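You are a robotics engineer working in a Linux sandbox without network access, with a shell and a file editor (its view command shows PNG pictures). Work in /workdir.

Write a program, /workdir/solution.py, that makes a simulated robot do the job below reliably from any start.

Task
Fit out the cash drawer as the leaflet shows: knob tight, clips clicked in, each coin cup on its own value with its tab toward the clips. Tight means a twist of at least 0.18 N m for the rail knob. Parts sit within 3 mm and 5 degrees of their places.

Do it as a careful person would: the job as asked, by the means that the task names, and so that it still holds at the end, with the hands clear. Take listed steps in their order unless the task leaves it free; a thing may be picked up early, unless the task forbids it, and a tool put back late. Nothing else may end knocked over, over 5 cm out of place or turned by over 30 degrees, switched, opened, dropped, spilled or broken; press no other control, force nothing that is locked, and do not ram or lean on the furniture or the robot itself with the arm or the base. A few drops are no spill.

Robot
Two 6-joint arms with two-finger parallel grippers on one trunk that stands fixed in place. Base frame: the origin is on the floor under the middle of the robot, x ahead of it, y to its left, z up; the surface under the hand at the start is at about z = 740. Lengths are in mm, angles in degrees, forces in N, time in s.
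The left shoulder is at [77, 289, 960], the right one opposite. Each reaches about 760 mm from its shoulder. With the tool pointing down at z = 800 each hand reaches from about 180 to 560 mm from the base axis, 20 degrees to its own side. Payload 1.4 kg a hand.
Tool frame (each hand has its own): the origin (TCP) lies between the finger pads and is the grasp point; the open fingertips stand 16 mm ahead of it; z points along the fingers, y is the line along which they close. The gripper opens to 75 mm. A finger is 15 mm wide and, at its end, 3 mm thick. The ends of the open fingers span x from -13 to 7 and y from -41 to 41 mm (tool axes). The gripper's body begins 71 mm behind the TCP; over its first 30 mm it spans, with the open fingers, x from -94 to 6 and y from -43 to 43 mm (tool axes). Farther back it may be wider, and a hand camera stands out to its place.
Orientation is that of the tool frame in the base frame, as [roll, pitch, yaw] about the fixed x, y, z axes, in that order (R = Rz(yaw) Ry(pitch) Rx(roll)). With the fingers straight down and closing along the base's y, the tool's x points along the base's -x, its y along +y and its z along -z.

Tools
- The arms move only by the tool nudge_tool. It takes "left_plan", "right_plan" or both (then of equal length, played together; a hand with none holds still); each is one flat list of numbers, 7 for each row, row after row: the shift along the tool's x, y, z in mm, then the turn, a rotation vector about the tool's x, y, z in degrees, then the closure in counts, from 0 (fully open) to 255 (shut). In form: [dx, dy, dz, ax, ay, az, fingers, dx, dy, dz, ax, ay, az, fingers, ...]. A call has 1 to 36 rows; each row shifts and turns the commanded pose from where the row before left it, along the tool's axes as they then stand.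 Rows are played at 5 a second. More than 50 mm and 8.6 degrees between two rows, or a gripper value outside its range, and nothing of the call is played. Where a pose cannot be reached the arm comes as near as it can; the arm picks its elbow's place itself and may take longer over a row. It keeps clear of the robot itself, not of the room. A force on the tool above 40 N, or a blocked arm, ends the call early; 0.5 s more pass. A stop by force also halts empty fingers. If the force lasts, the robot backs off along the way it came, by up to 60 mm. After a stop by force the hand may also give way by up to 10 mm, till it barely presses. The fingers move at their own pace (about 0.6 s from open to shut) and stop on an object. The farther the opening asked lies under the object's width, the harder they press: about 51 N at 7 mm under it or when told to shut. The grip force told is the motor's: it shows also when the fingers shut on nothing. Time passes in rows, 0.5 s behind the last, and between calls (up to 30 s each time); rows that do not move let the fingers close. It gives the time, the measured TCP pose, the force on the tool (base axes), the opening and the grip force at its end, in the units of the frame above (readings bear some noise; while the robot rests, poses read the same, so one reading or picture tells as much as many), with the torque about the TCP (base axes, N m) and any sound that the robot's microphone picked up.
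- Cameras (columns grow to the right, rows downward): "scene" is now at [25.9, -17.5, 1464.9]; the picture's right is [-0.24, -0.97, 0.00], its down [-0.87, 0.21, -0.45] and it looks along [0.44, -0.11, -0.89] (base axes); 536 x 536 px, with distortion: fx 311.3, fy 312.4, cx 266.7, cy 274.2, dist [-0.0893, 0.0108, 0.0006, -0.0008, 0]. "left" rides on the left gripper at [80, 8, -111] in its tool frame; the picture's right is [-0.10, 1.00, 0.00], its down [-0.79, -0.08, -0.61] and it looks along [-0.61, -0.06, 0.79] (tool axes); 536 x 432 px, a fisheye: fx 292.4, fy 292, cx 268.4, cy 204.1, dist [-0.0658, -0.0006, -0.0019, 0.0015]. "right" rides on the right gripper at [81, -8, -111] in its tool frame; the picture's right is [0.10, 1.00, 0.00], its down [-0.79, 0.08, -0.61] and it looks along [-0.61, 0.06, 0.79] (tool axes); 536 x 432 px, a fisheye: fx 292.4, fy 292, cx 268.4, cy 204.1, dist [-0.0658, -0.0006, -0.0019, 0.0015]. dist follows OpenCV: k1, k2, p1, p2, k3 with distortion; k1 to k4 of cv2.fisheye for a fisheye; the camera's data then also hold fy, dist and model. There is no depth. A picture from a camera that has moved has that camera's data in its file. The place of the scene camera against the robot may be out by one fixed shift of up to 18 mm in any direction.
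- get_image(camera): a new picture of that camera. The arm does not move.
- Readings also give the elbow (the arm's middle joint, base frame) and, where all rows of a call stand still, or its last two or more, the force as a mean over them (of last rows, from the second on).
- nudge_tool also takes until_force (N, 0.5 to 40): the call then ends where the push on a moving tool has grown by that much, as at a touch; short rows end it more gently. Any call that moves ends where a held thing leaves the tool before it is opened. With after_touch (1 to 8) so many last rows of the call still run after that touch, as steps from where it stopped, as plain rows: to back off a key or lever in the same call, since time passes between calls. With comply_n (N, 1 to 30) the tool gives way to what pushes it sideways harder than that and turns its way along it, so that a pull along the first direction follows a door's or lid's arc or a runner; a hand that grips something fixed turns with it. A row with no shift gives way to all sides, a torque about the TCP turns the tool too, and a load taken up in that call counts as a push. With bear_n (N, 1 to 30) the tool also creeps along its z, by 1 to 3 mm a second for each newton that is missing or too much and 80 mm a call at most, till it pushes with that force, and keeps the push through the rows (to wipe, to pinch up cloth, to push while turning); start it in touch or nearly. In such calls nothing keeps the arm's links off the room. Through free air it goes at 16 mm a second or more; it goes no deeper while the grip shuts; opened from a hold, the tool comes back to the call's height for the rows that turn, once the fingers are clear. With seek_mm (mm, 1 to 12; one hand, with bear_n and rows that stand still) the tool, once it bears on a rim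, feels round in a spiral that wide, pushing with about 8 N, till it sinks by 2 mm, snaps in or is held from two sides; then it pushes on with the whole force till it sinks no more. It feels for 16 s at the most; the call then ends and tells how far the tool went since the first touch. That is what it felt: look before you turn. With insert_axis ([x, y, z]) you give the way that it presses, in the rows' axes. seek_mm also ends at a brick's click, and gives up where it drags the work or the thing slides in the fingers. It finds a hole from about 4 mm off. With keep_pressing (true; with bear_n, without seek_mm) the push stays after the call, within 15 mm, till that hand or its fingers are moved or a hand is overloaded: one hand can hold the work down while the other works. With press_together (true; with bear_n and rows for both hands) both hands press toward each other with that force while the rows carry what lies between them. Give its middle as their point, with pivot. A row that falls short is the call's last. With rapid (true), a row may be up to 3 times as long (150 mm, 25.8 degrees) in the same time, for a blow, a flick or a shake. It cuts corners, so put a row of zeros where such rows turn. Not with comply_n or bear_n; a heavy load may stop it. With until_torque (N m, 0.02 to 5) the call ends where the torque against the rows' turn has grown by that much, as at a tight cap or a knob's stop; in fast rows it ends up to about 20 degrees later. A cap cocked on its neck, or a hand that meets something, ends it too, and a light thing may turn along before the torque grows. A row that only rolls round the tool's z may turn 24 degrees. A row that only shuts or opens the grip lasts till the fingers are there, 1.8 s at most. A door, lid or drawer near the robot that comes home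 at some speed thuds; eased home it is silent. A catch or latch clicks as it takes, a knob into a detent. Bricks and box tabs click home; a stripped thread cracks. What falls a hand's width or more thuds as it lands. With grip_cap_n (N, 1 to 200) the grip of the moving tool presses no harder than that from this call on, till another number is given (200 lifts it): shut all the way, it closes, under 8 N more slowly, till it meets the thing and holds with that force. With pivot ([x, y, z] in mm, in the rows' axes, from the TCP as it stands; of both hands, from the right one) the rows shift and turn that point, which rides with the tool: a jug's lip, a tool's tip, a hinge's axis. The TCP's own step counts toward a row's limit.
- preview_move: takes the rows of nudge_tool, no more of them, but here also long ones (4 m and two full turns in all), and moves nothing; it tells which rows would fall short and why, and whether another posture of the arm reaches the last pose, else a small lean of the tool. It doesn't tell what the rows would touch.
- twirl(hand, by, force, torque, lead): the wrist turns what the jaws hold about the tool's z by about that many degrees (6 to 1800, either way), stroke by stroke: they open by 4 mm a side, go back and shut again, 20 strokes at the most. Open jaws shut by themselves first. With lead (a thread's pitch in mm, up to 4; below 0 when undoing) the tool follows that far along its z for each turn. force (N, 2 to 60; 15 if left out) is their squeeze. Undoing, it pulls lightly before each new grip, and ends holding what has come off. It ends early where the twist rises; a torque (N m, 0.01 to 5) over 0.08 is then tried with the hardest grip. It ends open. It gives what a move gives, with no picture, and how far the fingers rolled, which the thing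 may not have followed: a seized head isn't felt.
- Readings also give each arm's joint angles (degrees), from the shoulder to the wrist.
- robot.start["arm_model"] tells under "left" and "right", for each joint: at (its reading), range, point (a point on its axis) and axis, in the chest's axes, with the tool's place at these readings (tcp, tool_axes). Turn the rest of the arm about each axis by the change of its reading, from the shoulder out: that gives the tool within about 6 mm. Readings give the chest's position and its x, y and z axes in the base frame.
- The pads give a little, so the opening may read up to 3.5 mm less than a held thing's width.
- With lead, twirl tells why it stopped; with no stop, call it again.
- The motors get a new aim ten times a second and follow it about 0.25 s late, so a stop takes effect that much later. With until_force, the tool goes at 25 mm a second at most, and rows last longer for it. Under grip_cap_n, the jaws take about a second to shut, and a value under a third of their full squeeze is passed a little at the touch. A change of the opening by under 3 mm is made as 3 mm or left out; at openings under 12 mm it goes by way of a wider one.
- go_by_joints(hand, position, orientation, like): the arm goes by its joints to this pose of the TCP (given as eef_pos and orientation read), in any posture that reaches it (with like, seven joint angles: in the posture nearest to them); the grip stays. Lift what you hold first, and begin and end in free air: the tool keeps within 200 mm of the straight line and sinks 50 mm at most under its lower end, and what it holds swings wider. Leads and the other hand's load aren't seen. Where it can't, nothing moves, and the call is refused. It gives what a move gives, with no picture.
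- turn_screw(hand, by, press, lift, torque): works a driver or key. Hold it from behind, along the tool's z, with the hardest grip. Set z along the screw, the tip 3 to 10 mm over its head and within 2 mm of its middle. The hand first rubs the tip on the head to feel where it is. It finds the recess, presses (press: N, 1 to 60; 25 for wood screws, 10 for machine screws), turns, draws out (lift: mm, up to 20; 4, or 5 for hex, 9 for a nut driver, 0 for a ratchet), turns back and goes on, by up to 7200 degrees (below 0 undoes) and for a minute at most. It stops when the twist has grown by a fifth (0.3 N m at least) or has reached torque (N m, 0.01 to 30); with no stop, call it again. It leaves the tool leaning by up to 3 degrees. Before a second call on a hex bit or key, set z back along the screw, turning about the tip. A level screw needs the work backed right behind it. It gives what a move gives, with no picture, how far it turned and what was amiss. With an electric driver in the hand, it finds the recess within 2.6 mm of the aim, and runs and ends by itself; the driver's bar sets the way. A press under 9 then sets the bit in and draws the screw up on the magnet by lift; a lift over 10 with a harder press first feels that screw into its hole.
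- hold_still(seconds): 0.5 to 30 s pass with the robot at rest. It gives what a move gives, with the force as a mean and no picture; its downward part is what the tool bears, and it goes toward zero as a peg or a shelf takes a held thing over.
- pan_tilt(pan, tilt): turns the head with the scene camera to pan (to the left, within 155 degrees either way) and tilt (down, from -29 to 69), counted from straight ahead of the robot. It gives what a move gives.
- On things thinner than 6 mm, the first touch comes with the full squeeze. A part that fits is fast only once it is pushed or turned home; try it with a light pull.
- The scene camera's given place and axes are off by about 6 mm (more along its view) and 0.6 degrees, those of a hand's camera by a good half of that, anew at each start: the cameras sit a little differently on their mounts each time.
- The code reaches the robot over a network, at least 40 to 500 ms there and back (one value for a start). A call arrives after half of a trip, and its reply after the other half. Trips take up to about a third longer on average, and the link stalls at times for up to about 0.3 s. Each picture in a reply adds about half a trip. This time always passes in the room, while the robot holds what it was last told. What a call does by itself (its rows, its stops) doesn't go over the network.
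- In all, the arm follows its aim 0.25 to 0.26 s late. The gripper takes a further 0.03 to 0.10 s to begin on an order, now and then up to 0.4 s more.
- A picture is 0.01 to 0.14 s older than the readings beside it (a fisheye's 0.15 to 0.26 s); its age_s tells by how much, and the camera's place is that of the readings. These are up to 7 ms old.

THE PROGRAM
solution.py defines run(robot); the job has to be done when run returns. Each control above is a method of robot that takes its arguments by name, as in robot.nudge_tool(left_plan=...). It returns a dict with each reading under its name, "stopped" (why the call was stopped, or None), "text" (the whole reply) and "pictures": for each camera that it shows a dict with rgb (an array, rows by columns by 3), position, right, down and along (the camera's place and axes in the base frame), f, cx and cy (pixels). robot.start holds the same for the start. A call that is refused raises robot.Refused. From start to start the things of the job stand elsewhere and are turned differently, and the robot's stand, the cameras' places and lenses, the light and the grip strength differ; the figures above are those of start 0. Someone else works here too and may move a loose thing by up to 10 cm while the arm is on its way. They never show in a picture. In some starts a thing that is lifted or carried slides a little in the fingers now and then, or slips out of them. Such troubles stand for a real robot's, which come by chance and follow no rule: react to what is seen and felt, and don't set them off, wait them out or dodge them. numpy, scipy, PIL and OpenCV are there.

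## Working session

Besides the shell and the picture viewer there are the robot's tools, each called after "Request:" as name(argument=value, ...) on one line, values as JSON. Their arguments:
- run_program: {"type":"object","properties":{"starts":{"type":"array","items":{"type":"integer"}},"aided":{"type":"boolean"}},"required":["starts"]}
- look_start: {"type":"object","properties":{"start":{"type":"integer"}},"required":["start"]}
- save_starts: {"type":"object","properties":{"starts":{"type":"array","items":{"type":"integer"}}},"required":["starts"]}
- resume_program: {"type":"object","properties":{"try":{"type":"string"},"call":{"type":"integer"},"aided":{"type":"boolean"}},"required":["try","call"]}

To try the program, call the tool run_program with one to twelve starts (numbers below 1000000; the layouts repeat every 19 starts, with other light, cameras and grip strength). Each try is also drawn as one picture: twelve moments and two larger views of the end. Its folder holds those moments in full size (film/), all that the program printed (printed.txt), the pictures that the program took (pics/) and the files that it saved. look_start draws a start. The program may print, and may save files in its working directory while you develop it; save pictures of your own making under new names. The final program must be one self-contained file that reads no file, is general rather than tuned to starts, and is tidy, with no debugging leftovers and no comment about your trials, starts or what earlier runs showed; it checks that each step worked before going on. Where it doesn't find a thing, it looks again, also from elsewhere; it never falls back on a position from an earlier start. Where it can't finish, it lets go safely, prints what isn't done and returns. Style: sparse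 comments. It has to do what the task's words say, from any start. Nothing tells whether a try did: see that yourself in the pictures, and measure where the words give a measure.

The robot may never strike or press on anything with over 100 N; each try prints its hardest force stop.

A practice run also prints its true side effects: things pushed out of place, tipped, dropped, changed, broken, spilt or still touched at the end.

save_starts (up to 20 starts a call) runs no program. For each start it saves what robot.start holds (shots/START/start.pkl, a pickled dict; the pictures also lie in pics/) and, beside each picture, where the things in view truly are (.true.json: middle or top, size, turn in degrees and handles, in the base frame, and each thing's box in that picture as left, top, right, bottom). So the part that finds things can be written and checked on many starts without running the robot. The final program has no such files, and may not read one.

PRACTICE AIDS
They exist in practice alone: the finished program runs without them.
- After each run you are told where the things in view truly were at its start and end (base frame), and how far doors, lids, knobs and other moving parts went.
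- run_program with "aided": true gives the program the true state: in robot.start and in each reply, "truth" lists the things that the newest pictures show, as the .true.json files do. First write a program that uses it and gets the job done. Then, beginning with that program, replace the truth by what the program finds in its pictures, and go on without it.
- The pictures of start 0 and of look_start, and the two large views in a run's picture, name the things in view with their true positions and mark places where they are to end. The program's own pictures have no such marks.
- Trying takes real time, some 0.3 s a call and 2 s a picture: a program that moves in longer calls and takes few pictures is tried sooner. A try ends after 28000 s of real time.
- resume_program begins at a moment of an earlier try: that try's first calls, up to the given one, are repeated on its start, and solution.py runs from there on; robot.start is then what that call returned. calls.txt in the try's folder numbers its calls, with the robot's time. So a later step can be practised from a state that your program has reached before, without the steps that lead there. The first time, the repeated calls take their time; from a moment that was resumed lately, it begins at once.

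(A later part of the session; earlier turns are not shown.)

```bash
cd /workdir && ls dev && wc -l dev/*.py && cat mk.sh && cat dev/s2.py
```

```text
a0.py
a1.py
base0.py
c1.py
dbg.py
e1.py
e10.py
e11.py
e12.py
e2.py
e3.py
e4.py
e5.py
e6.py
e7.py
e8.py
e9.py
g0.py
g0_old.txt
glyph.py
k0.py
k1.py
k2.py
m0.py
m1.py
main.py
p0.py
s1.py
s2.py
s3.py
v0.py
    54 dev/a0.py
   229 dev/a1.py
    26 dev/base0.py
   258 dev/c1.py
    82 dev/dbg.py
    14 dev/e1.py
    25 dev/e10.py
    32 dev/e11.py
    32 dev/e12.py
    26 dev/e2.py
    31 dev/e3.py
    35 dev/e4.py
    55 dev/e5.py
    23 dev/e6.py
    21 dev/e7.py
     8 dev/e8.py
    12 dev/e9.py
   330 dev/g0.py
    26 dev/glyph.py
   121 dev/k0.py
    66 dev/k1.py
    71 dev/k2.py
   133 dev/m0.py
    54 dev/m1.py
    17 dev/main.py
   357 dev/p0.py
   259 dev/s1.py
   196 dev/s2.py
   145 dev/s3.py
   342 dev/v0.py
  3080 total
#!/bin/bash
cd /workdir/dev; cat k0.py k1.py v0.py k2.py glyph.py m0.py m1.py p0.py g0.py a1.py c1.py $(ls s?.py 2>/dev/null) dbg.py "$@" > ../solution.py; cd ..; python -m py_compile solution.py


def seat_divider(guide):
    """Dips the rear end and slides it into its slot up to the ledge, then feels for the front slot and levels out."""
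    guide.place, guide.point = -6.5 * SHIFT_X + 2.5 * PITCH, 62 * X
    guide.hover(43)
    guide.peck(38.7, None, SHIFT_Y, 0.7, 12)
    guide.place[:2] += (3.5, 0) - guide.offset()[:2]
    for step in (0, 2.5, 2.5, -5, -2.5, -2.5, -2.5, 7.5, 5, 2.5):
        guide.place[1] += step
        guide.go(32, pace=1.5)
        if guide.offset()[0] > -1.7:
            break
    if guide.offset()[0] < -3:
        raise Trouble("it does not find the rear slot")
    guide.goal = shifted(guide.goal, Y * 0.8 * guide.offset()[1])
    guide.place[1] = guide.offset()[1]
    guide.point = -62 * X
    guide.peck(32.6, None, 0.5 * SHIFT_Y - math.degrees(1 / 124) * YAW, 0.7, 12, lift=3, depth=5)
    guide.place[4], guide.point = 0, np.zeros(3)
    guide.place[0] -= 2
    for h in (19, 8, -3):
        if guide.go(h) > h + 6 and guide.go(h + 9, h - 3) > h + 6:
            raise Trouble("it sticks in the slots")


def seat_rail(guide):
    """Threads the rail on the stud, then turns it till it drops on the pegs. Fingers that reach below it let go early."""
    early = guide.goal[2, 3] - LEDGE
    guide.goal = shifted(guide.goal, -Z * early)
    guide.hover(24)
    guide.peck(19.8)
    guide.peck(8.5, -math.degrees(1 / 141) * YAW, None, 1.0, 12, beyond=141 * Y)
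    guide.go(early - 2)
    return guide.goal


def press(cell, arm, W):
    """Presses down from W, ever harder, and tells whether that brought a click. It ends with a light load."""
    clicks, start, down = cell.clicks, arm.W[2, 3], 3.0
    while down < 42:
        before = arm.force[2]
        stopped = arm.glide(shifted(W, -Z * down), None, 5)
        log("press", down, "F", arm.force, "sunk", start - arm.W[2, 3], "gap", arm.gap)  #D
        if stopped or cell.clicks > clicks or arm.force[2] > 32 or start - arm.W[2, 3] - BEND * arm.force[2] > 9:
            break
        down += 2.5 if arm.force[2] - before > 8 or np.linalg.norm(arm.force) > 22 else 4.5
    arm.play([blend(arm.aim, arm.reading, 0.85)] * 2, None, 8)
    return cell.clicks > clicks


def seat_clip(guide):
    """Puts the peg in its socket and presses till it clicks."""
    clicks = guide.cell.clicks
    enter_socket(guide)
    if guide.cell.clicks == clicks:
        press(guide.cell, guide.arm, guide.at(-2))
    guide.arm.held.fast = guide.cell.clicks > clicks


def press_clip(cell, clip):
    """Presses a clip that has not clicked home with the shut fingertips."""
    top, others = apply(clip.T, (0, 0, 17.4)), cell.standing(clip)
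    turns = np.array([hand_down(yaw, tilt) for yaw in range(-90, 91, 15) for tilt in range(0, 53, 6)])
    poses = np.array([pose(top - R @ (np.clip(-25 * R[2, 0], -6, 5), 0, 16), R) for R in turns])
    costs = np.array([strain(arm, poses, 30) for arm in cell.arms])
    for a, k in zip(*np.unravel_index(np.argsort(costs, axis=None), costs.shape)):
        if np.isfinite(costs[a, k]) and clearance(hand_at(poses[k], 0), others, 4) >= 4:
            arm, W = cell.arms[a], poses[k]
            cell.other(arm).park()
            arm.travel(arm.above(W, Z, 30), 0)
            arm.look()
            try:
                reach(arm, shifted(W, Z * 5), Z, (10, 0))
                clip.fast = press(cell, arm, W)
            finally:
                arm.withdraw(Z)
            return


def seat_cup(guide):
    """Keeps off the walls till it is between them, then slides down along them and feels for the gap between the ribs."""
    x, y = guide.goal[:2, 3]
    wall, side = (1 if x > -78 else -1) * SHIFT_X, np.sign(y) * (abs(y) > 75) * SHIFT_Y
    guide.place = off = -2 * wall - 0.7 * side
    guide.hover(46)
    for h, share in ((36, 1), (27, x > -78), (19, 0)):
        guide.place = off * share
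        reached = guide.go(h)
        if reached > h + 2.5 and guide.load > 3:
            guide.peck(reached, play=1.5, tries=8, depth=5)
        else:
            guide.arm.correct(guide.at(h), 0.7)
    guide.place = 4 * wall + 2 * side
    try:
        guide.peck(8.2, None, SHIFT_Y, 0.7, 10, sunk=2.5, depth=4.5, broad=True)
    except Trouble:
        guide.place = np.zeros(6)
        guide.peck(8.2, play=0.7, tries=20, sunk=2.5, depth=4.5, broad=True)
    middle = 0.5 * (guide.offset()[:2] - 2.3 * (wall + side)[:2])
    for _ in range(3):
        if np.abs(guide.offset()[:2] - middle).max() > 0.6:
            guide.place[:2] += np.clip(middle - guide.offset()[:2], -3, 3)
            guide.go(1)
    guide.go(-1.5)


def best_stroke(cell, shunned):
    """The arm, and the hand's poses along a long and easy clockwise stroke that it can give the knob on its stud."""
    found, others = [], cell.standing(cell.knob)
    turns = np.array([pose((RAIL_X, 0, RAIL_TOP), rz(-a)) for a in np.arange(0, 560, 8)])
    for arm in cell.arms:
        for tilt in np.arange(-30, 61, 7.5):
            R = hand_down(0, tilt)
            W = turns @ pose((0, 0, 19.5) - 10 * R[:, 2], R)
            q = np.array([arm.posture.joints(shifted(W, Z * up)) for up in (-6, 12)])
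            fine = (slack(q).min(0) > 3) & (np.abs(np.diff(q[0], axis=0, prepend=q[0, :1])).max(1) < 25)
            costs = np.maximum(0, 44 - q[1, :, 2]) ** 2 / 15 + np.maximum(0, q[0, :, 3] - 68) ** 2 / 25 - 0.05 * slack(q).min(0)
            costs += 6 * sum(other is arm and np.abs(q[0] - bad).max(1) < 12 for other, bad in shunned)
            for run in (20, 17, 14, 12, 10, 8, 6, 4):
                found += [(tilt ** 2 / 400 + costs[k:k + run].max() - 14 * math.log(run), arm, W[k:k + run])
                          for k in range(len(W) - run) if fine[k:k + run].all()]
    for _, arm, W in sorted(found, key=lambda f: f[0])[:400]:
        if all(clearance(hand_at(U, 38), others, 3) >= 3 for U in W[::-2]):
            return arm, W
    raise Trouble("no hand can turn it")


def seat_knob(guide):
    guide.hover(14)
    guide.peck(10.7, play=1.0, sunk=2.0)
    return shifted(guide.goal, Z * 6.7)


def knob_height(cell, arm):
    """How far the knob stands above the rail."""
    knob = cell.knob
    T = pose((RAIL_X, 0, knob.T[2, 3]))
    sighting = Sighting(arm.look(cell.fixed[1:2]), KNOB, T, cell.seen(knob, arm), spread((0.5, 0.5, 2.5), 0.5))
    log("knob", sighting)  #D
    if sighting.score < SURE:
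        knob.sure = False
        raise Trouble("it is not on the stud")
    knob.T = pose(sighting.T[:3, 3])
    return knob.T[2, 3] - RAIL_TOP


def turn_knob(arm, path, drag):
    """One stroke and back. Gives the steps made and, where the knob stopped it, the twist beyond the joints' drag."""
    arm.play([arm.aim], [0])
    if not 19 < arm.gap < 29:
        raise Trouble("the fingers missed it")
    stopped, most = arm.play([arm.order(W) for W in path[1:]], until_torque=0.45), 0.0
    at = int(np.argmin([gap_between(W, arm.W)[1] for W in path]))
    if stopped and "torque" not in stopped:
        raise Trouble(stopped)
    if not stopped:
        drag.append(arm.torque[2])
    while stopped and at + 1 < len(path) and most < 0.36:
        at += 1
        arm.glide(path[at])
        most = max(most, arm.torque[2] - np.median(drag))
    log("stroke", at, "most %.2f" % most, arm.torque[2], arm.gap, arm.miss(path[at]))  #D
    if stopped:
        arm.play([arm.reading])
    arm.play([arm.aim], [40])
    if stopped := arm.play([arm.order(W) for W in path[at::-2] + path[:1] * 2], None, 45, 17, rapid=True):
        raise Trouble(stopped)
    return at, most


def tighten(cell, shunned):
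    """Turns the knob stroke by stroke till it is down on the rail and resists with about twice the twist asked."""
    arm, stroke = best_stroke(cell, shunned)
    log("STROKE", arm.name, len(stroke), arm.posture.joints(stroke[0]), arm.posture.joints(stroke[-1]))  #D
    shunned.append((arm, arm.posture.joints(stroke[0])))
    cell.other(arm).park()
    arm.travel(arm.above(shifted(stroke[0], Z * 6), Z, 35), 40)
    try:
        h, drag, checked, turned = knob_height(cell, arm), [0.08], [], 0
        reach(arm, shifted(stroke[0], Z * h), Z, (15, 0))
        while len(checked) < 20:
            arm.trim = np.zeros(6)
            at, most = turn_knob(arm, [shifted(W, Z * max(0, h - 0.5 - turned / 360)) for W in stroke], drag)
            turned += 8 * at
            if most or turned > 450 or at < 2:
                h, turned = knob_height(cell, arm), 0
                checked.append(h)
                if h < 2.8 and most > (0.36 if len(checked) < 14 else 0.24):
                    return
                if h > 2.8 and len(checked) > 3 and h > checked[-4] - 0.5:
                    break
        raise Trouble("it does not run down its thread")
    finally:
        arm.play([arm.aim], [42])
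        arm.withdraw(Z, 35)
```

```bash
cd /workdir && cat dev/a1.py
```

```text
class Trouble(Exception):
    """A step did not work out."""


def lowest(bodies):
    return min(apply(T, model.corners)[:, 2].min() for model, T in bodies)


def in_axes(R, root):
    return np.kron(np.eye(2), R) @ root


class Arm:
    """One arm with its camera. Poses named W are the hand's true ones, in the station's frame."""

    def __init__(self, cell, name):
        self.cell, self.name, self.side = cell, name, 1 if name == "left" else -1
        self.read(cell.robot.start)
        self.mount = self.stated_mount = inv(self.reading) @ View(cell.robot.start["pictures"][name]).T
        self.mount_root = in_axes(self.mount[:3, :3], spread((3, 3, 7), 0.4))
        self.rest = inverse(self.side, pose((300, 520 * self.side, 930), hand_down(30 * self.side)))
        self.aim, self.trim, self.closure, self.gain = self.reading, np.zeros(6), 0.0, np.ones(3)
        self.posture = self.held = self.grip = self.width = None

    def read(self, reply):
        self.told = dict(position=reply[self.name + "_eef_pos"], orientation=reply[self.name + "_orientation"],
                         like=reply[self.name + "_joint angles"])
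        self.reading = pose(self.told["position"], Rotation.from_euler("xyz", self.told["orientation"], degrees=True).as_matrix())
        self.q, self.gap = inverse(self.side, self.reading), reply[self.name + "_finger_gap"]
        self.force, self.torque = np.array(reply[self.name + "_force"]), np.array(reply[self.name + "_torque"])

    @property
    def W(self):
        return self.posture.true(self.q)

    def bodies(self, W, gap=None):
        held = [(self.held.part.model, W @ self.grip)] if self.held else []
        return hand_at(W, self.gap if gap is None else gap) + held

    def order(self, W):
        """The pose to command for the hand to be at W."""
        for share in (1, 0.5, 0):
            q = self.posture.joints(twist(share * self.trim, W[:3, 3]) @ W)
            if slack(q) > 0:
                return forward(self.side, q)
        raise Trouble("out of reach")

    def deck_room(self, W, gap):
        """How far the robot reckons the hand to be from its own deck, up to 28 mm. It won't go much nearer than 20."""
        q = self.posture.joints(W)
        near = slack(q) > 0 and apply(self.posture.from_base, W[:3, 3])[0] < 380
        return clearance(hand_at(forward(self.side, q), gap), [(DECK, HERE)], 28) if near else 28

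    def play(self, poses, gaps=None, pace=45.0, swing=8.4, **options):
        """Plays commanded poses, each with an opening or None. Tells why the arm stopped early, if it did."""
        rows, last = [], self.aim
        for T, gap in zip(poses, gaps or [None] * len(poses)):
            if gap is not None:
                self.closure = float(np.clip(255 - gap * 255 / 75, 0, 255))
            far, turn = gap_between(last, T)
            count = max(1, math.ceil(far / pace), math.ceil(turn / swing))
            rows += [(blend(last, T, (i + 1) / count), self.closure) for i in range(count)]
            last = T
        for first in range(0, len(rows), 36):
            plan, last = [], self.aim
            for T, closure in rows[first:first + 36]:
                step, last = inv(last) @ T, T
                plan += [*map(float, step[:3, 3]), *map(float, rotvec(step[:3, :3])), closure]
            reply = self.cell.call("nudge_tool", **{self.name + "_plan": plan}, **options)
            self.aim = self.reading if reply["stopped"] else last
            if reply["stopped"]:
                log("STOP", self.name, reply["stopped"])  #D
                return reply["stopped"]
            if "out of reach" in reply["text"]:
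                log("STOP", self.name, [line for line in reply["text"].splitlines() if "out of reach" in line])  #D
                self.anchor()
                return "the arm fell short"

    def anchor(self):
        """Makes the commanded pose, from which rows count, the measured one again."""
        self.aim = self.reading
        if self.cell.call("go_by_joints", hand=self.name, **self.told)["stopped"]:
            self.aim = self.reading

    def glide(self, W, gap=None, pace=25.0, **options):
        return self.play([self.order(W)], [gap], pace, **options)

    def miss(self, W):
        here = self.W
        return np.r_[W[:3, 3] - here[:3, 3], rotvec(W[:3, :3] @ here[:3, :3].T)]

    def correct(self, W, gain=1.0):
        """Lets later commands make up for what the hand now lacks of W."""
        self.trim = np.clip(self.trim + self.miss(W) * np.repeat((gain, 0.7), 3), *np.outer((-1, 1), np.repeat((7, 2), 3)))

    def above(self, W, way, far):
        """The pose that far from W along the way, drawn toward the shoulder if it is out of reach."""
        inward = unit((apply(self.posture.base, self.posture.foot) - W[:3, 3]) * (1, 1, 0))
        poses = (shifted(W, way * far + inward * far * pull) for pull in (0, 0.1, 0.2, 0.35, 0.6, 1, -0.3, -0.6))
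        return next((U for U in poses if slack(self.posture.joints(U)) > 1), W)

    def raised(self, W, height):
        up = max(0.0, height - lowest(self.bodies(W)))
        return [self.above(W, Z, min(up, 30)), self.above(W, Z, up)]

    def arc(self, A, B):
        """Hand poses from A to B with the joints turning evenly."""
        first, last = self.posture.joints(A), self.posture.joints(B)
        count = max(1, math.ceil(np.abs(last - first).max() / 7.5))
        while True:
            path = [self.posture.true(first + (last - first) * i / count) for i in range(count + 1)]
            if all(far < 44 and turn < 8.2 for far, turn in map(gap_between, path, path[1:])):
                return path[1:]
            count += 1

    def routes(self, A, B):
        """Ways from A to B as rise, passage and descent, plain ones first."""
        far, turn = gap_between(A, B)
        if far < 130 and turn < 35:
            yield [], [blend(A, B, t) for t in np.linspace(0, 1, int(far / 20 + turn / 6) + 2)[1:]], []
        for height in (92, 140, 200):
            rise, descent = self.raised(A, height), self.raised(B, height)[::-1]
            yield rise, self.arc(rise[-1], descent[0]), descent[1:] + [B]
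            middle = (self.posture.joints(rise[-1]) + self.posture.joints(descent[0])) / 2
            middle[1:5] = 20, 85, 60, 0
            middle = self.posture.true(middle)
            yield rise, self.arc(rise[-1], middle) + self.arc(middle, descent[0]), descent[1:] + [B]

    def travel(self, W, gap=None):
        """Goes to W by a way that is clear of all that is known."""
        self.trim, start = np.zeros(6), self.W
        if slack(self.posture.joints(W)) < 0.5:
            raise Trouble("out of reach")
        if slack(self.q) < 0.5:
            start = self.posture.true(np.clip(self.q, LOW + (1, 1, 23, 1, 1, 1), HIGH - 1))
        others, wide = self.cell.obstacles(self), max(self.gap, gap or 0)

        def free(U):
            return clearance(self.bodies(U, wide), others, 14)

        for rise, passage, descent in self.routes(start, W):
            need = min(12, free(rise[-1] if rise else start) - 1, free(passage[-1]) - 1)
            if all(slack(self.posture.joints(U)) > 0.3 for U in rise + passage + descent) and all(
                    free(U) >= max(need, 3 if rise else 1) for U in passage):
                path = rise + (passage if rise else passage[-1:]) + descent
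                path = [U for U, before in zip(path, [start] + path) if max(gap_between(U, before)) > 0.3] or [W]
                stopped = self.play([self.order(U) for U in path], [None] * min(len(rise), len(path) - 1) + [gap] * len(path))
                self.check_hold()
                if not stopped and np.linalg.norm(self.miss(W)[:3]) > 14:
                    self.anchor()
                    stopped = self.glide(W)
                if stopped or np.linalg.norm(self.miss(W)[:3]) > 14:
                    raise Trouble(stopped or "the arm fell short")
                return
        raise Trouble("no free way")

    @property
    def parked(self):
        return np.abs(self.q - self.rest).max() < 5

    def park(self):
        if not self.parked:
            self.travel(self.posture.true(self.rest))

    def close(self, thing, hold):
        """Grips the thing, which the pads then centre and square."""
        self.play([self.aim], [0])
        log("closed", self.gap, hold.width)  #D
        if not max(0.5, hold.width - (14 if hold.rough else 4.5)) < self.gap < hold.width + 3:
            self.play([self.aim], [max(hold.gap, self.gap + 6)])
            raise Trouble("the fingers missed it")
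        pads = inv(self.W) @ thing.T @ hold.G
        turn = np.degrees(np.cross(pads[:3, 1], Y)) * (not hold.rough)
        square = twist(np.r_[0, -apply(pads, 12 * Z)[1], 0, turn], apply(pads, 12 * Z))
        self.held, self.grip, self.width = thing, square @ pads @ inv(hold.G), self.gap

    def check_hold(self):
        if self.held and self.gap < max(0.45, 0.4 * self.width - 1):
            self.held.T, self.held.sure, self.held = self.W @ self.grip, False, None
            raise Trouble("it slipped out")

    def withdraw(self, way, far=42):
        W, self.trim = self.W, np.zeros(6)
        self.play([self.order(self.above(W, way, far * share)) for share in (0.5, 1)], None, 15)

    def picture(self):
        time.sleep(0.25)
        view = View(self.cell.call("get_image", camera=self.name)["pictures"][self.name])
        self.reading = view.T @ inv(self.stated_mount)
        self.q = inverse(self.side, self.reading)
        return view

    def calibrate(self):
        """Finds how the camera sits on the hand from the fingers in a picture."""
        view = self.picture()
        view.T = self.mount
        fit = Fit([(view, [(BOARD, inv(self.W))])], [(make_hand(round(self.gap, 1)), HERE)], self.mount[:3, 3], self.mount_root, spacing=3)
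        log("mount", self.name, self.mount_root @ fit.z, fit.support, fit.seen)  #D
        if fit.support > 0.35:
            z, information = fit.tempered(40)
            self.mount = inv(twist(self.mount_root @ z, self.mount[:3, 3])) @ self.mount
            self.mount_root = self.mount_root @ np.linalg.cholesky(np.linalg.inv(information))
        return fit.support > 0.35

    def look(self, marks=None):
        """A picture, with the camera placed by the marks in it: by default the board and the drawer."""
        view, cell = self.picture(), self.cell
        marks = cell.fixed[:2] if marks is None else marks
        for again in (False, True) if marks else ():
            W = self.posture.foresee(self.q)
            view.T = W @ self.mount
            others = [body for body in cell.seen(None, self) if all(body[0] is not model for model, _ in marks)]
            vague = np.linalg.norm(self.posture.root[:3]) > 6
            fit = Fit([(view, others)], marks, W[:3, 3], self.posture.root, starts=6 if vague else 3)
            view.placed = fit.seen > (120 if vague else 20) and fit.support > (0.42 if vague else 0.3)
            log("look", self.name, W[:3, 3], "fix", self.posture.root @ fit.z, "sup %.2f" % fit.support, fit.seen, view.placed)  #D
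            if view.placed:
                z, information = fit.tempered(30)
                self.posture.learn(-z, information)
            if view.placed or again or fit.seen < 150:
                break
            self.posture.doubt(5, 0.7)
        view.T = self.W @ self.mount
        if self.held:
            self.held.T = self.W @ self.grip
        self.gain = balance(view, cell.seen(None, self), self.gain)
        return view
```

```bash
cd /workdir && cat dev/s1.py dev/s3.py dev/main.py
```

```text
def aligned(part, T, like):
    """Of the poses in which the part looks the same, the one nearest to like."""
    if part.kind == "knob":
        x = like[:3, 0] @ T[:3, :3]
        return T @ pose(R=rz(heading(x)))
    twins = [T]
    if part.turns == 180:
        flips = (rz(180), rx(180), ry(180))
        twins += [T @ pose(part.model.middle - R @ part.model.middle, R) for R in flips]
    return min(twins, key=lambda U: gap_between(U, like)[1])


def reach(arm, W, way, backs):
    """Goes in to W by steps, each of which makes up for what the last one lacked."""
    for back in backs:
        U = shifted(W, way * back)
        for _ in range(3):
            stopped, miss = arm.glide(U), arm.miss(U)
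            log("approach", back, miss, arm.force)  #D
            lag = -miss[:3] @ way
            if stopped or lag > 10 or lag > 2.5 and arm.force[2] > 8:
                raise Trouble("the fingers met something")
            if np.abs(miss[:3] @ W[:3, :3] * (1, 0.6, 1)).max() < (1.5 if not back else 0):
                break
            arm.correct(U, 0.9 if back else 0.7)
            if back and np.abs(miss[:3]).max() < 3.5:
                break


def take(cell, thing, hold):
    """Closes the fingers on the thing, unless a last look shows that the hold no longer suits."""
    arm = hold.arm
    cell.other(arm).park()
    above = arm.above(hold.W, hold.way, 42)
    arm.travel(above, hold.gap)
    arm.correct(above, 0.6)
    view = arm.look()
    hidden = appearance(view, thing.part, thing.T, cell.seen(thing, arm))[2] < 0.3
    seen, thing.sure = hidden or cell.review(view, arm, thing), False
    if not seen:
        raise Trouble("it is not in sight")
    thing.T = aligned(thing.part, thing.T, hold.T)
    W = thing.T @ hold.G
    if hold.rough:
        W = shifted(hold.W, apply(W, 12 * Z) - apply(hold.W, 12 * Z))
    far, turn = gap_between(W, hold.W)[0], gap_between(thing.T, hold.T)[1]
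    log("take", far, turn, clearance(hand_at(W, hold.gap), cell.standing(thing), 2))  #D
    if far > 8 or turn > 8 or slack(arm.posture.joints(W)) < 1 or clearance(hand_at(W, hold.gap), cell.standing(thing), 2) < -0.5:
        thing.sure = True
        return False
    try:
        reach(arm, W, hold.way, (13, 0))
        arm.close(thing, hold)
    except Trouble:
        arm.withdraw(hold.way)
        raise
    thing.sure = True
    return True


def hand_over(cell, leg):
    """One hand holds the thing up, and the other, led by its camera, takes it."""
    giver, taker, hold = leg.take.arm, leg.put.arm, leg.put
    thing = giver.held
    taker.park()
    giver.travel(leg.meeting @ leg.take.G)
    T = giver.W @ giver.grip
    taker.travel(leg.meeting @ hold.G @ pose((0, 0, -50)), min(75, hold.width + 18))
    try:
        for back, size in ((22, 2.2), (0, 1)):
            view = taker.look()
            giver.check_hold()
            others = cell.seen(thing, taker)
            found = Sighting(view, thing.part, T, others, spread(2 * size, 2.2 * size))
            found = track(view, thing.part, found.T, others)
            log("passed", found, "change", (inv(T) @ found.T)[:3, 3], rotvec((inv(T) @ found.T)[:3, :3]))  #D
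            if found.score < 0.5:
                raise Trouble("the other hand can't make it out")
            thing.T = T = aligned(thing.part, found.T, T)
            giver.grip, W = inv(giver.W) @ T, T @ hold.G
            if clearance(hand_at(W, taker.gap), hand_at(giver.W, giver.gap), 3) < 2:
                raise Trouble("it has turned in the fingers")
            reach(taker, W, -W[:3, 2], (back,) if back else (11, 0))
        taker.close(thing, hold)
    except Trouble:
        taker.withdraw(-taker.W[:3, 2], 50)
        raise
    giver.held = None
    giver.play([giver.aim], [min(75, giver.width + 14)])
    giver.withdraw(-giver.W[:3, 2], 50)
    giver.park()


def inspect(cell, arm, view):
    """Makes sure that the thing is still held, and finds out if it has slid in the fingers."""
    thing, W = arm.held, arm.W
    arm.check_hold()
    others, T, pads = cell.seen(thing, arm), W @ arm.grip, apply(W, (0, 0, 8))
    root = in_axes(W[:3, :3], spread((0.5, 0.4, 0.5), (0.9, 0.5, 0.4)))
    tight = Sighting(view, thing.part, T, others, root, pads)
    score, best = max(0.4, tight.score + 0.06), twist(root @ tight.fit.tempered(15)[0], pads) @ T if tight.score > 0.4 else T
    log("held", tight, "change", (inv(T) @ best)[:3, 3], rotvec((inv(T) @ best)[:3, :3]))  #D
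    trials = [(0, 1.5)] + [(turn, 5) for turn in (0, 15, -15, 30, -30, 50, -50)]
    for k, (turn, askew) in enumerate(trials if thing.part is not DIVIDER else ()):
        if k and score > 0.62:
            break
        root = in_axes(W[:3, :3], spread((3, 0.6, 3), (askew, 5, askew)))
        wide = Sighting(view, thing.part, twist(np.r_[0, 0, 0, W[:3, 1] * turn], pads) @ T, others, root, pads)
        if wide.score > score + 0.03 * bool(k):
            score, best = wide.score, wide.T
            log("SLID", wide, "change", (inv(T) @ best)[:3, 3], rotvec((inv(T) @ best)[:3, :3]))  #D
    thing.T = aligned(thing.part, best, T)
    arm.grip = inv(W) @ thing.T


def inspect_from_side(cell, arm):
    """The other hand's camera sees what the own one, which looks along the pads, can't."""
    thing, W, other = arm.held, arm.W, cell.other(arm)
    thing.T = T = W @ arm.grip
    side = unit(W[:3, 1] * np.sign(W[1, 1] * other.side) + 0.6 * Z)
    try:
        view = cell.look_at(thing.centre, [other], (), cell.fixed[1:2], side, thing=thing)[1]
    except Trouble:
        return
    arm.check_hold()
    for size in (1, 2.5):
        root = in_axes(W[:3, :3], spread((3 * size, 0.5, 3 * size), (0.4, 4 * size, 0.4)))
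        sighting = Sighting(view, thing.part, T, cell.seen(thing, other), root, apply(W, (0, 0, 8)))
        log("side", sighting, "change", (inv(T) @ sighting.T)[:3, 3], rotvec((inv(T) @ sighting.T)[:3, :3]))  #D
        if sighting.score > SURE:
            found = aligned(thing.part, sighting.T, T)
            thing.T = found if max(gap_between(found, T)) > 3 else blend(T, found, 0.5)
            arm.grip = inv(W) @ thing.T
            return


BEND = 0.22
SHIFT_X, SHIFT_Y, SHIFT_Z, ROLL, PITCH, YAW = np.eye(6)


class Guide:
    """Leads a held thing down to its goal. place is the shift and turn by which it is to be off the goal,
    point is the point of the thing, counted from the goal's origin, whose height is meant."""

    def __init__(self, cell, arm, goal):
        self.cell, self.arm, self.goal, self.place, self.point = cell, arm, goal, np.zeros(6), np.zeros(3)

    def at(self, h):
        h -= (rot(self.place[3:]) @ self.point)[2]
        return twist(self.place + h * SHIFT_Z, self.goal[:3, 3]) @ self.goal @ inv(self.arm.grip)

    def offset(self, beyond=0):
        point = self.goal[:3, 3] + self.point + beyond
        return apply(self.arm.W @ self.arm.grip @ inv(self.goal), point) - point

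    @property
    def load(self):
        """The upward force on the hand, beyond what friction in the joints feigns."""
        return max(0.0, self.arm.force[2] - 2.5)

    def go(self, *heights, pace=10.0):
        """Gives the height reached. A loaded arm bends more than its joints tell."""
        stopped = self.arm.play([self.arm.order(self.at(h)) for h in heights], None, pace)
        log("go %.1f" % heights[-1], self.place[[0, 1, 4, 5]], "is", self.offset(), "F", self.arm.force, "M", self.arm.torque * 10, "gap", self.arm.gap)  #D
        self.arm.check_hold()
        if stopped:
            raise Trouble(stopped)
        return self.offset()[2] + BEND * self.load

    def hover(self, h):
        """Comes to rest at this height, led by the cameras."""
        arm = self.arm
        arm.travel(arm.above(self.at(h), Z, 14))
        for rise in (7, 0):
            inspect(self.cell, arm, arm.look(self.cell.fixed[1:2]))
            if rise and arm.held.part is DIVIDER:
                inspect_from_side(self.cell, arm)
            self.go(h + rise)
            arm.correct(self.at(h + rise), 0.9 if rise else 0.6)

    def has_slid(self):
        before = self.offset()
        inspect(self.cell, self.arm, self.arm.look([]))
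        return np.linalg.norm(self.offset() - before) > 1.2

    def peck(self, rim, along_x=SHIFT_X, along_y=SHIFT_Y, play=0.6, tries=30, sunk=2.8, lift=4.0, depth=6.0, broad=False, beyond=0):
        """Lowers the point on the rim of its hole, each time where the hole most likely is, till it sinks.

        along_x and along_y are the changes of place that move the point by a millimetre that way, or None.
        Of a broad thing, the torque tells which side has met the rim."""
        arm, free = self.arm, np.array([along_x is not None, along_y is not None])
        moves = np.array([way for way in (along_x, along_y) if way is not None])
        spots = np.stack(np.meshgrid(*[np.arange(-4.5, 4.6, 0.25)] * len(moves)), -1).reshape(-1, len(moves))
        sight = (arm.W @ arm.mount)[:2, 2][free]
        prior = (1 + ((spots ** 2).sum(1) - 0.5 * (spots @ sight) ** 2) / 2.2) ** -2.0
        odds, aim = prior, np.zeros(len(moves))
        for count in range(1, tries + 1):
            h = self.go(rim + lift, rim + lift, rim - 1, rim - depth)
            if h > rim - sunk and self.load < 1.5:
                arm.trim[2] = max(-8, arm.trim[2] - 2)
                h = self.go(rim - depth - 1)
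            if h < rim - sunk:
                return
            if h > rim + 4 and self.load < 1:
                raise Trouble("the arm can't get down there")
            landed = self.offset(beyond)[:2][free]
            odds = odds * (1 - 0.9 * np.exp(-((spots - landed) ** 2).sum(1) / (2 * play ** 2)))
            if broad and self.load > 1.5:
                touch = arm.W[1, 3] - self.goal[1, 3] + 1000 * arm.torque[0] / arm.force[2]
                odds = odds * (1 - 0.55 * np.tanh(touch / 25) * np.tanh(2 * (spots[:, -1] - landed[-1])))
            arm.trim[2] += min(2, max(0, self.load - 2.2 * depth) / 3)
            if count % 8 == 0:
                self.go(rim + lift)
                odds = prior if self.has_slid() else odds
            target = spots[odds.argmax()]
            self.place = self.place + (target - aim + 0.6 * np.clip(aim - landed, -3, 3)) @ moves
            aim = target
        raise Trouble("it does not go in")


def enter_socket(guide):
    guide.hover(12.5)
    guide.peck(8.3 + RAIL_TOP - guide.goal[2, 3])


def set_down(guide):
    if guide.goal[2, 3] > RAIL_TOP:
        enter_socket(guide)
    else:
        guide.hover(14)
        guide.go(4, -2.5)


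def let_go(arm, gap, way):
    thing = arm.held
    thing.T, arm.held = arm.W @ arm.grip, None
    arm.play([arm.aim], [gap])
    arm.withdraw(way)


def put_away(cell, arm):
    """Lowers what the hand holds, as it hangs, onto the nearest free place or else onto what is below, and lets go."""
    thing, W, others = arm.held, arm.W, cell.obstacles(arm)
    low, centre = lowest(arm.bodies(W)), apply(W @ arm.grip, thing.part.model.middle) * (1, 1, 0)
    free = (U for place in sorted(PLACES, key=lambda p: np.linalg.norm(p - centre)) for U in [shifted(W, place - centre - Z * low)]
            if apply(arm.posture.from_base, place)[0] > 290 and slack(arm.posture.joints(U)) > 2
            and arm.deck_room(U, 40) > 25 and clearance(arm.bodies(shifted(U, Z * 6)), others, 5) >= 5)
    try:
        U = next(free, None)
        if U is None:
            U = next(U for down in range(0, 400, 3) for U in [shifted(W, -Z * down)] if clearance(arm.bodies(U), others, 2) < 2)
        arm.travel(arm.above(U, Z, 15))
        arm.glide(U, None, 8)
    finally:
        if arm.held:
            let_go(arm, min(75, arm.gap + 14), Z)
        thing.sure = False


def sits(cell, view, arm, thing, goal):
    """Updates the thing from a picture, and tells whether it is at its goal."""
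    part, others = thing.part, cell.seen(thing, arm)
    there = Sighting(view, part, goal, others, spread((1.2, 1.2, 0.8), (0.7, 0.7, 1.5)))
    free = track(view, part, there.T, others)
    best = free if free.score > there.score + 0.08 else there
    far, turn = difference(part, best.T, goal)
    log("sits", thing.name, there, free, far, turn)  #D
    thing.T, thing.sure = best.T, best.score > 0.5
    return thing.sure and far < (5 if part is KNOB else 2.7) and turn < 4.5


def fit(cell, thing, goals, seat, fees=0.0, tries=8):
    """Brings the thing to one of the goals, and tells whether it is seen to sit there."""
    shunned, fumbles, blanks = [], 0, 0
    for _ in range(tries):
        arm, leg = cell.holder(thing), None
        try:
            if blanks > 1 or not arm and not cell.find(thing):
                break
            planner = Planner(cell, thing, goals, fees, shunned)
            leg = arm and fumbles in (2, 4) and planner.plan(arm, True) or planner.plan(arm)
            log("PLAN", thing.name, leg)  #D
            if not leg:
                thing.sure, blanks = False, blanks + (not arm)
                if arm:
                    put_away(cell, arm)
                continue
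            if not arm:
                fumbles = 0
                if not take(cell, thing, leg.take):
                    continue
            if leg.meeting is not None:
                hand_over(cell, leg)
            arm = leg.put.arm
            rest = (seat if leg.final else set_down)(Guide(cell, arm, leg.put.T))
            let_go(arm, leg.put.gap, leg.put.way)
            view, goal = arm.look(), leg.put.T if rest is None else rest
            if leg.final and (sits(cell, view, arm, thing, goal) or thing.fast):
                thing.T, thing.sure, thing.done = goal, True, True
                return True
            thing.sure = cell.spot(view, arm, thing, 1)
        except Trouble as trouble:
            log("TROUBLE", thing.name, trouble)  #D
            fumbles += 1
            if leg and not arm:
                shunned.append(leg.take.W)
            if leg and leg.meeting is not None:
                shunned.append(leg.meeting)
    if arm := cell.holder(thing):
        put_away(cell, arm)
    return False


def fit_dividers(cell):
    for divider in sorted(cell.dividers, key=lambda t: t.centre[1] if t.sure else 1e4):
        taken = [round(t.T[1, 3]) for t in cell.dividers if t.done]
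        slots = [y for y in (-75, 0, 75) if y not in taken]
        if not divider.done:
            fit(cell, divider, [pose((39.6, slots[0], FLOOR), rz(a)) for a in (0, 180)], seat_divider)
    return all(t.done for t in cell.dividers)


def fit_rail(cell):
    return cell.rail.done or fit(cell, cell.rail, [pose((RAIL_X, 0, LEDGE + up), rz(-90)) for up in (0, 4.3)], seat_rail, (0, 0.8))


def fit_knob(cell):
    knob, shunned = cell.knob, []
    for _ in range(4):
        if not knob.fast and (knob.done or fit(cell, knob, [pose((RAIL_X, 0, RAIL_TOP), rz(a)) for a in range(0, 360, 15)], seat_knob)):
            try:
                tighten(cell, shunned)
                knob.fast = True
            except Trouble as trouble:
                log("TROUBLE", trouble)  #D
                knob.done = knob.sure
    return knob.fast


def fit_clips(cell):
    """Clips behind the rail go first, while the way over it is free. Those from the holder go to the farthest socket first,
    so that a nearer one can serve as a stop, but they leave the farthest ones to clips that lie about."""
    def order(clip):
        return (3, 0) if clip.T is None else (1 if clip.at_home else 0 if clip.centre[0] > 150 else 2, clip.centre[1])

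    for choosy in (True, False):
        for clip in sorted(cell.clips, key=order):
            if not clip.done:
                sockets = [T[1, 3] for T in cell.free_sockets(clip)]
                if choosy and clip.at_home:
                    strays = sum(not t.done and order(t)[0] > 1 for t in cell.clips)
                    sockets = [sockets[max(0, len(sockets) - 1 - strays)]]
                fit(cell, clip, [pose((RAIL_X, y, RAIL_TOP)) for y in sockets], seat_clip, np.subtract(sockets, sockets[-1]) / 50)
            if clip.done and not clip.fast:
                press_clip(cell, clip)
    return all(t.done and t.fast for t in cell.clips)


def check(cell):
    """Looks at each fitted part once more, and again from another side at one that seems amiss."""
    doubtful = [thing for thing in cell.things if thing.done]
    for target in ((-70, -75, 20), (50, -75, 30), (-70, 75, 20), (50, 75, 30)):
        arm, view = cell.look_at(target, ranges=(115, 150))
        for thing in [t for t in doubtful if np.linalg.norm(t.centre - target) < 110]:
            goal = thing.T
            if sits(cell, view, arm, thing, goal):
                doubtful.remove(thing)
            thing.T, thing.sure = goal, True
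    for thing in doubtful:
        goal, past, thing.done = thing.T, [], False
        while not thing.done and len(past) < 2:
            thing.T = goal
            arm, view = cell.look_at(thing.centre, None, past, thing=thing)
            past.append(view.T[:3, 3])
            thing.done = sits(cell, view, arm, thing, goal) or thing.fast


def fit_cups(cell):
    for x, paints in CUP_ROWS:
        for paint, y in list(zip(paints, COLUMNS))[::-1] * 2:
            if not cell.cups[paint].done:
                fit(cell, cell.cups[paint], [pose((x, y, FLOOR))], seat_cup)
    check(cell)
    return all(cup.done for cup in cell.cups.values())


def attempt(step, *arguments):
    try:
        return step(*arguments)
    except Exception as trouble:
        print("%s: %s" % (step.__name__, trouble))
        log("TROUBLE", step.__name__, trouble, "" if isinstance(trouble, Trouble) else "CRASH " + traceback.format_exc())  #D


def leave(cell):
    """Lets go of whatever is still held and takes the hands away."""
    for arm in cell.arms:
        if arm.held:
            attempt(put_away, cell, arm)
    for arm in cell.arms * 2:
        if arm.posture and not arm.parked:
            attempt(arm.park)


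def run(robot):
    cell = Cell(robot)
    try:
        if not resumed(cell):  #D
            cell.begin()  #U
        for step in (fit_dividers, fit_rail, fit_knob, fit_clips, fit_cups):
            if not any(attempt(step, cell) for _ in range(3)):
                break
            log("=====", step.__name__)  #D
    except Trouble as trouble:
        print("Stopped:", trouble)
    finally:
        leave(cell)
    undone = [t.name for t in cell.things if not (t.done and (t.fast or t.part not in (KNOB, CLIP)))]
    print("Not done: " + ", ".join(undone) if undone else "The drawer is fitted out.")
```

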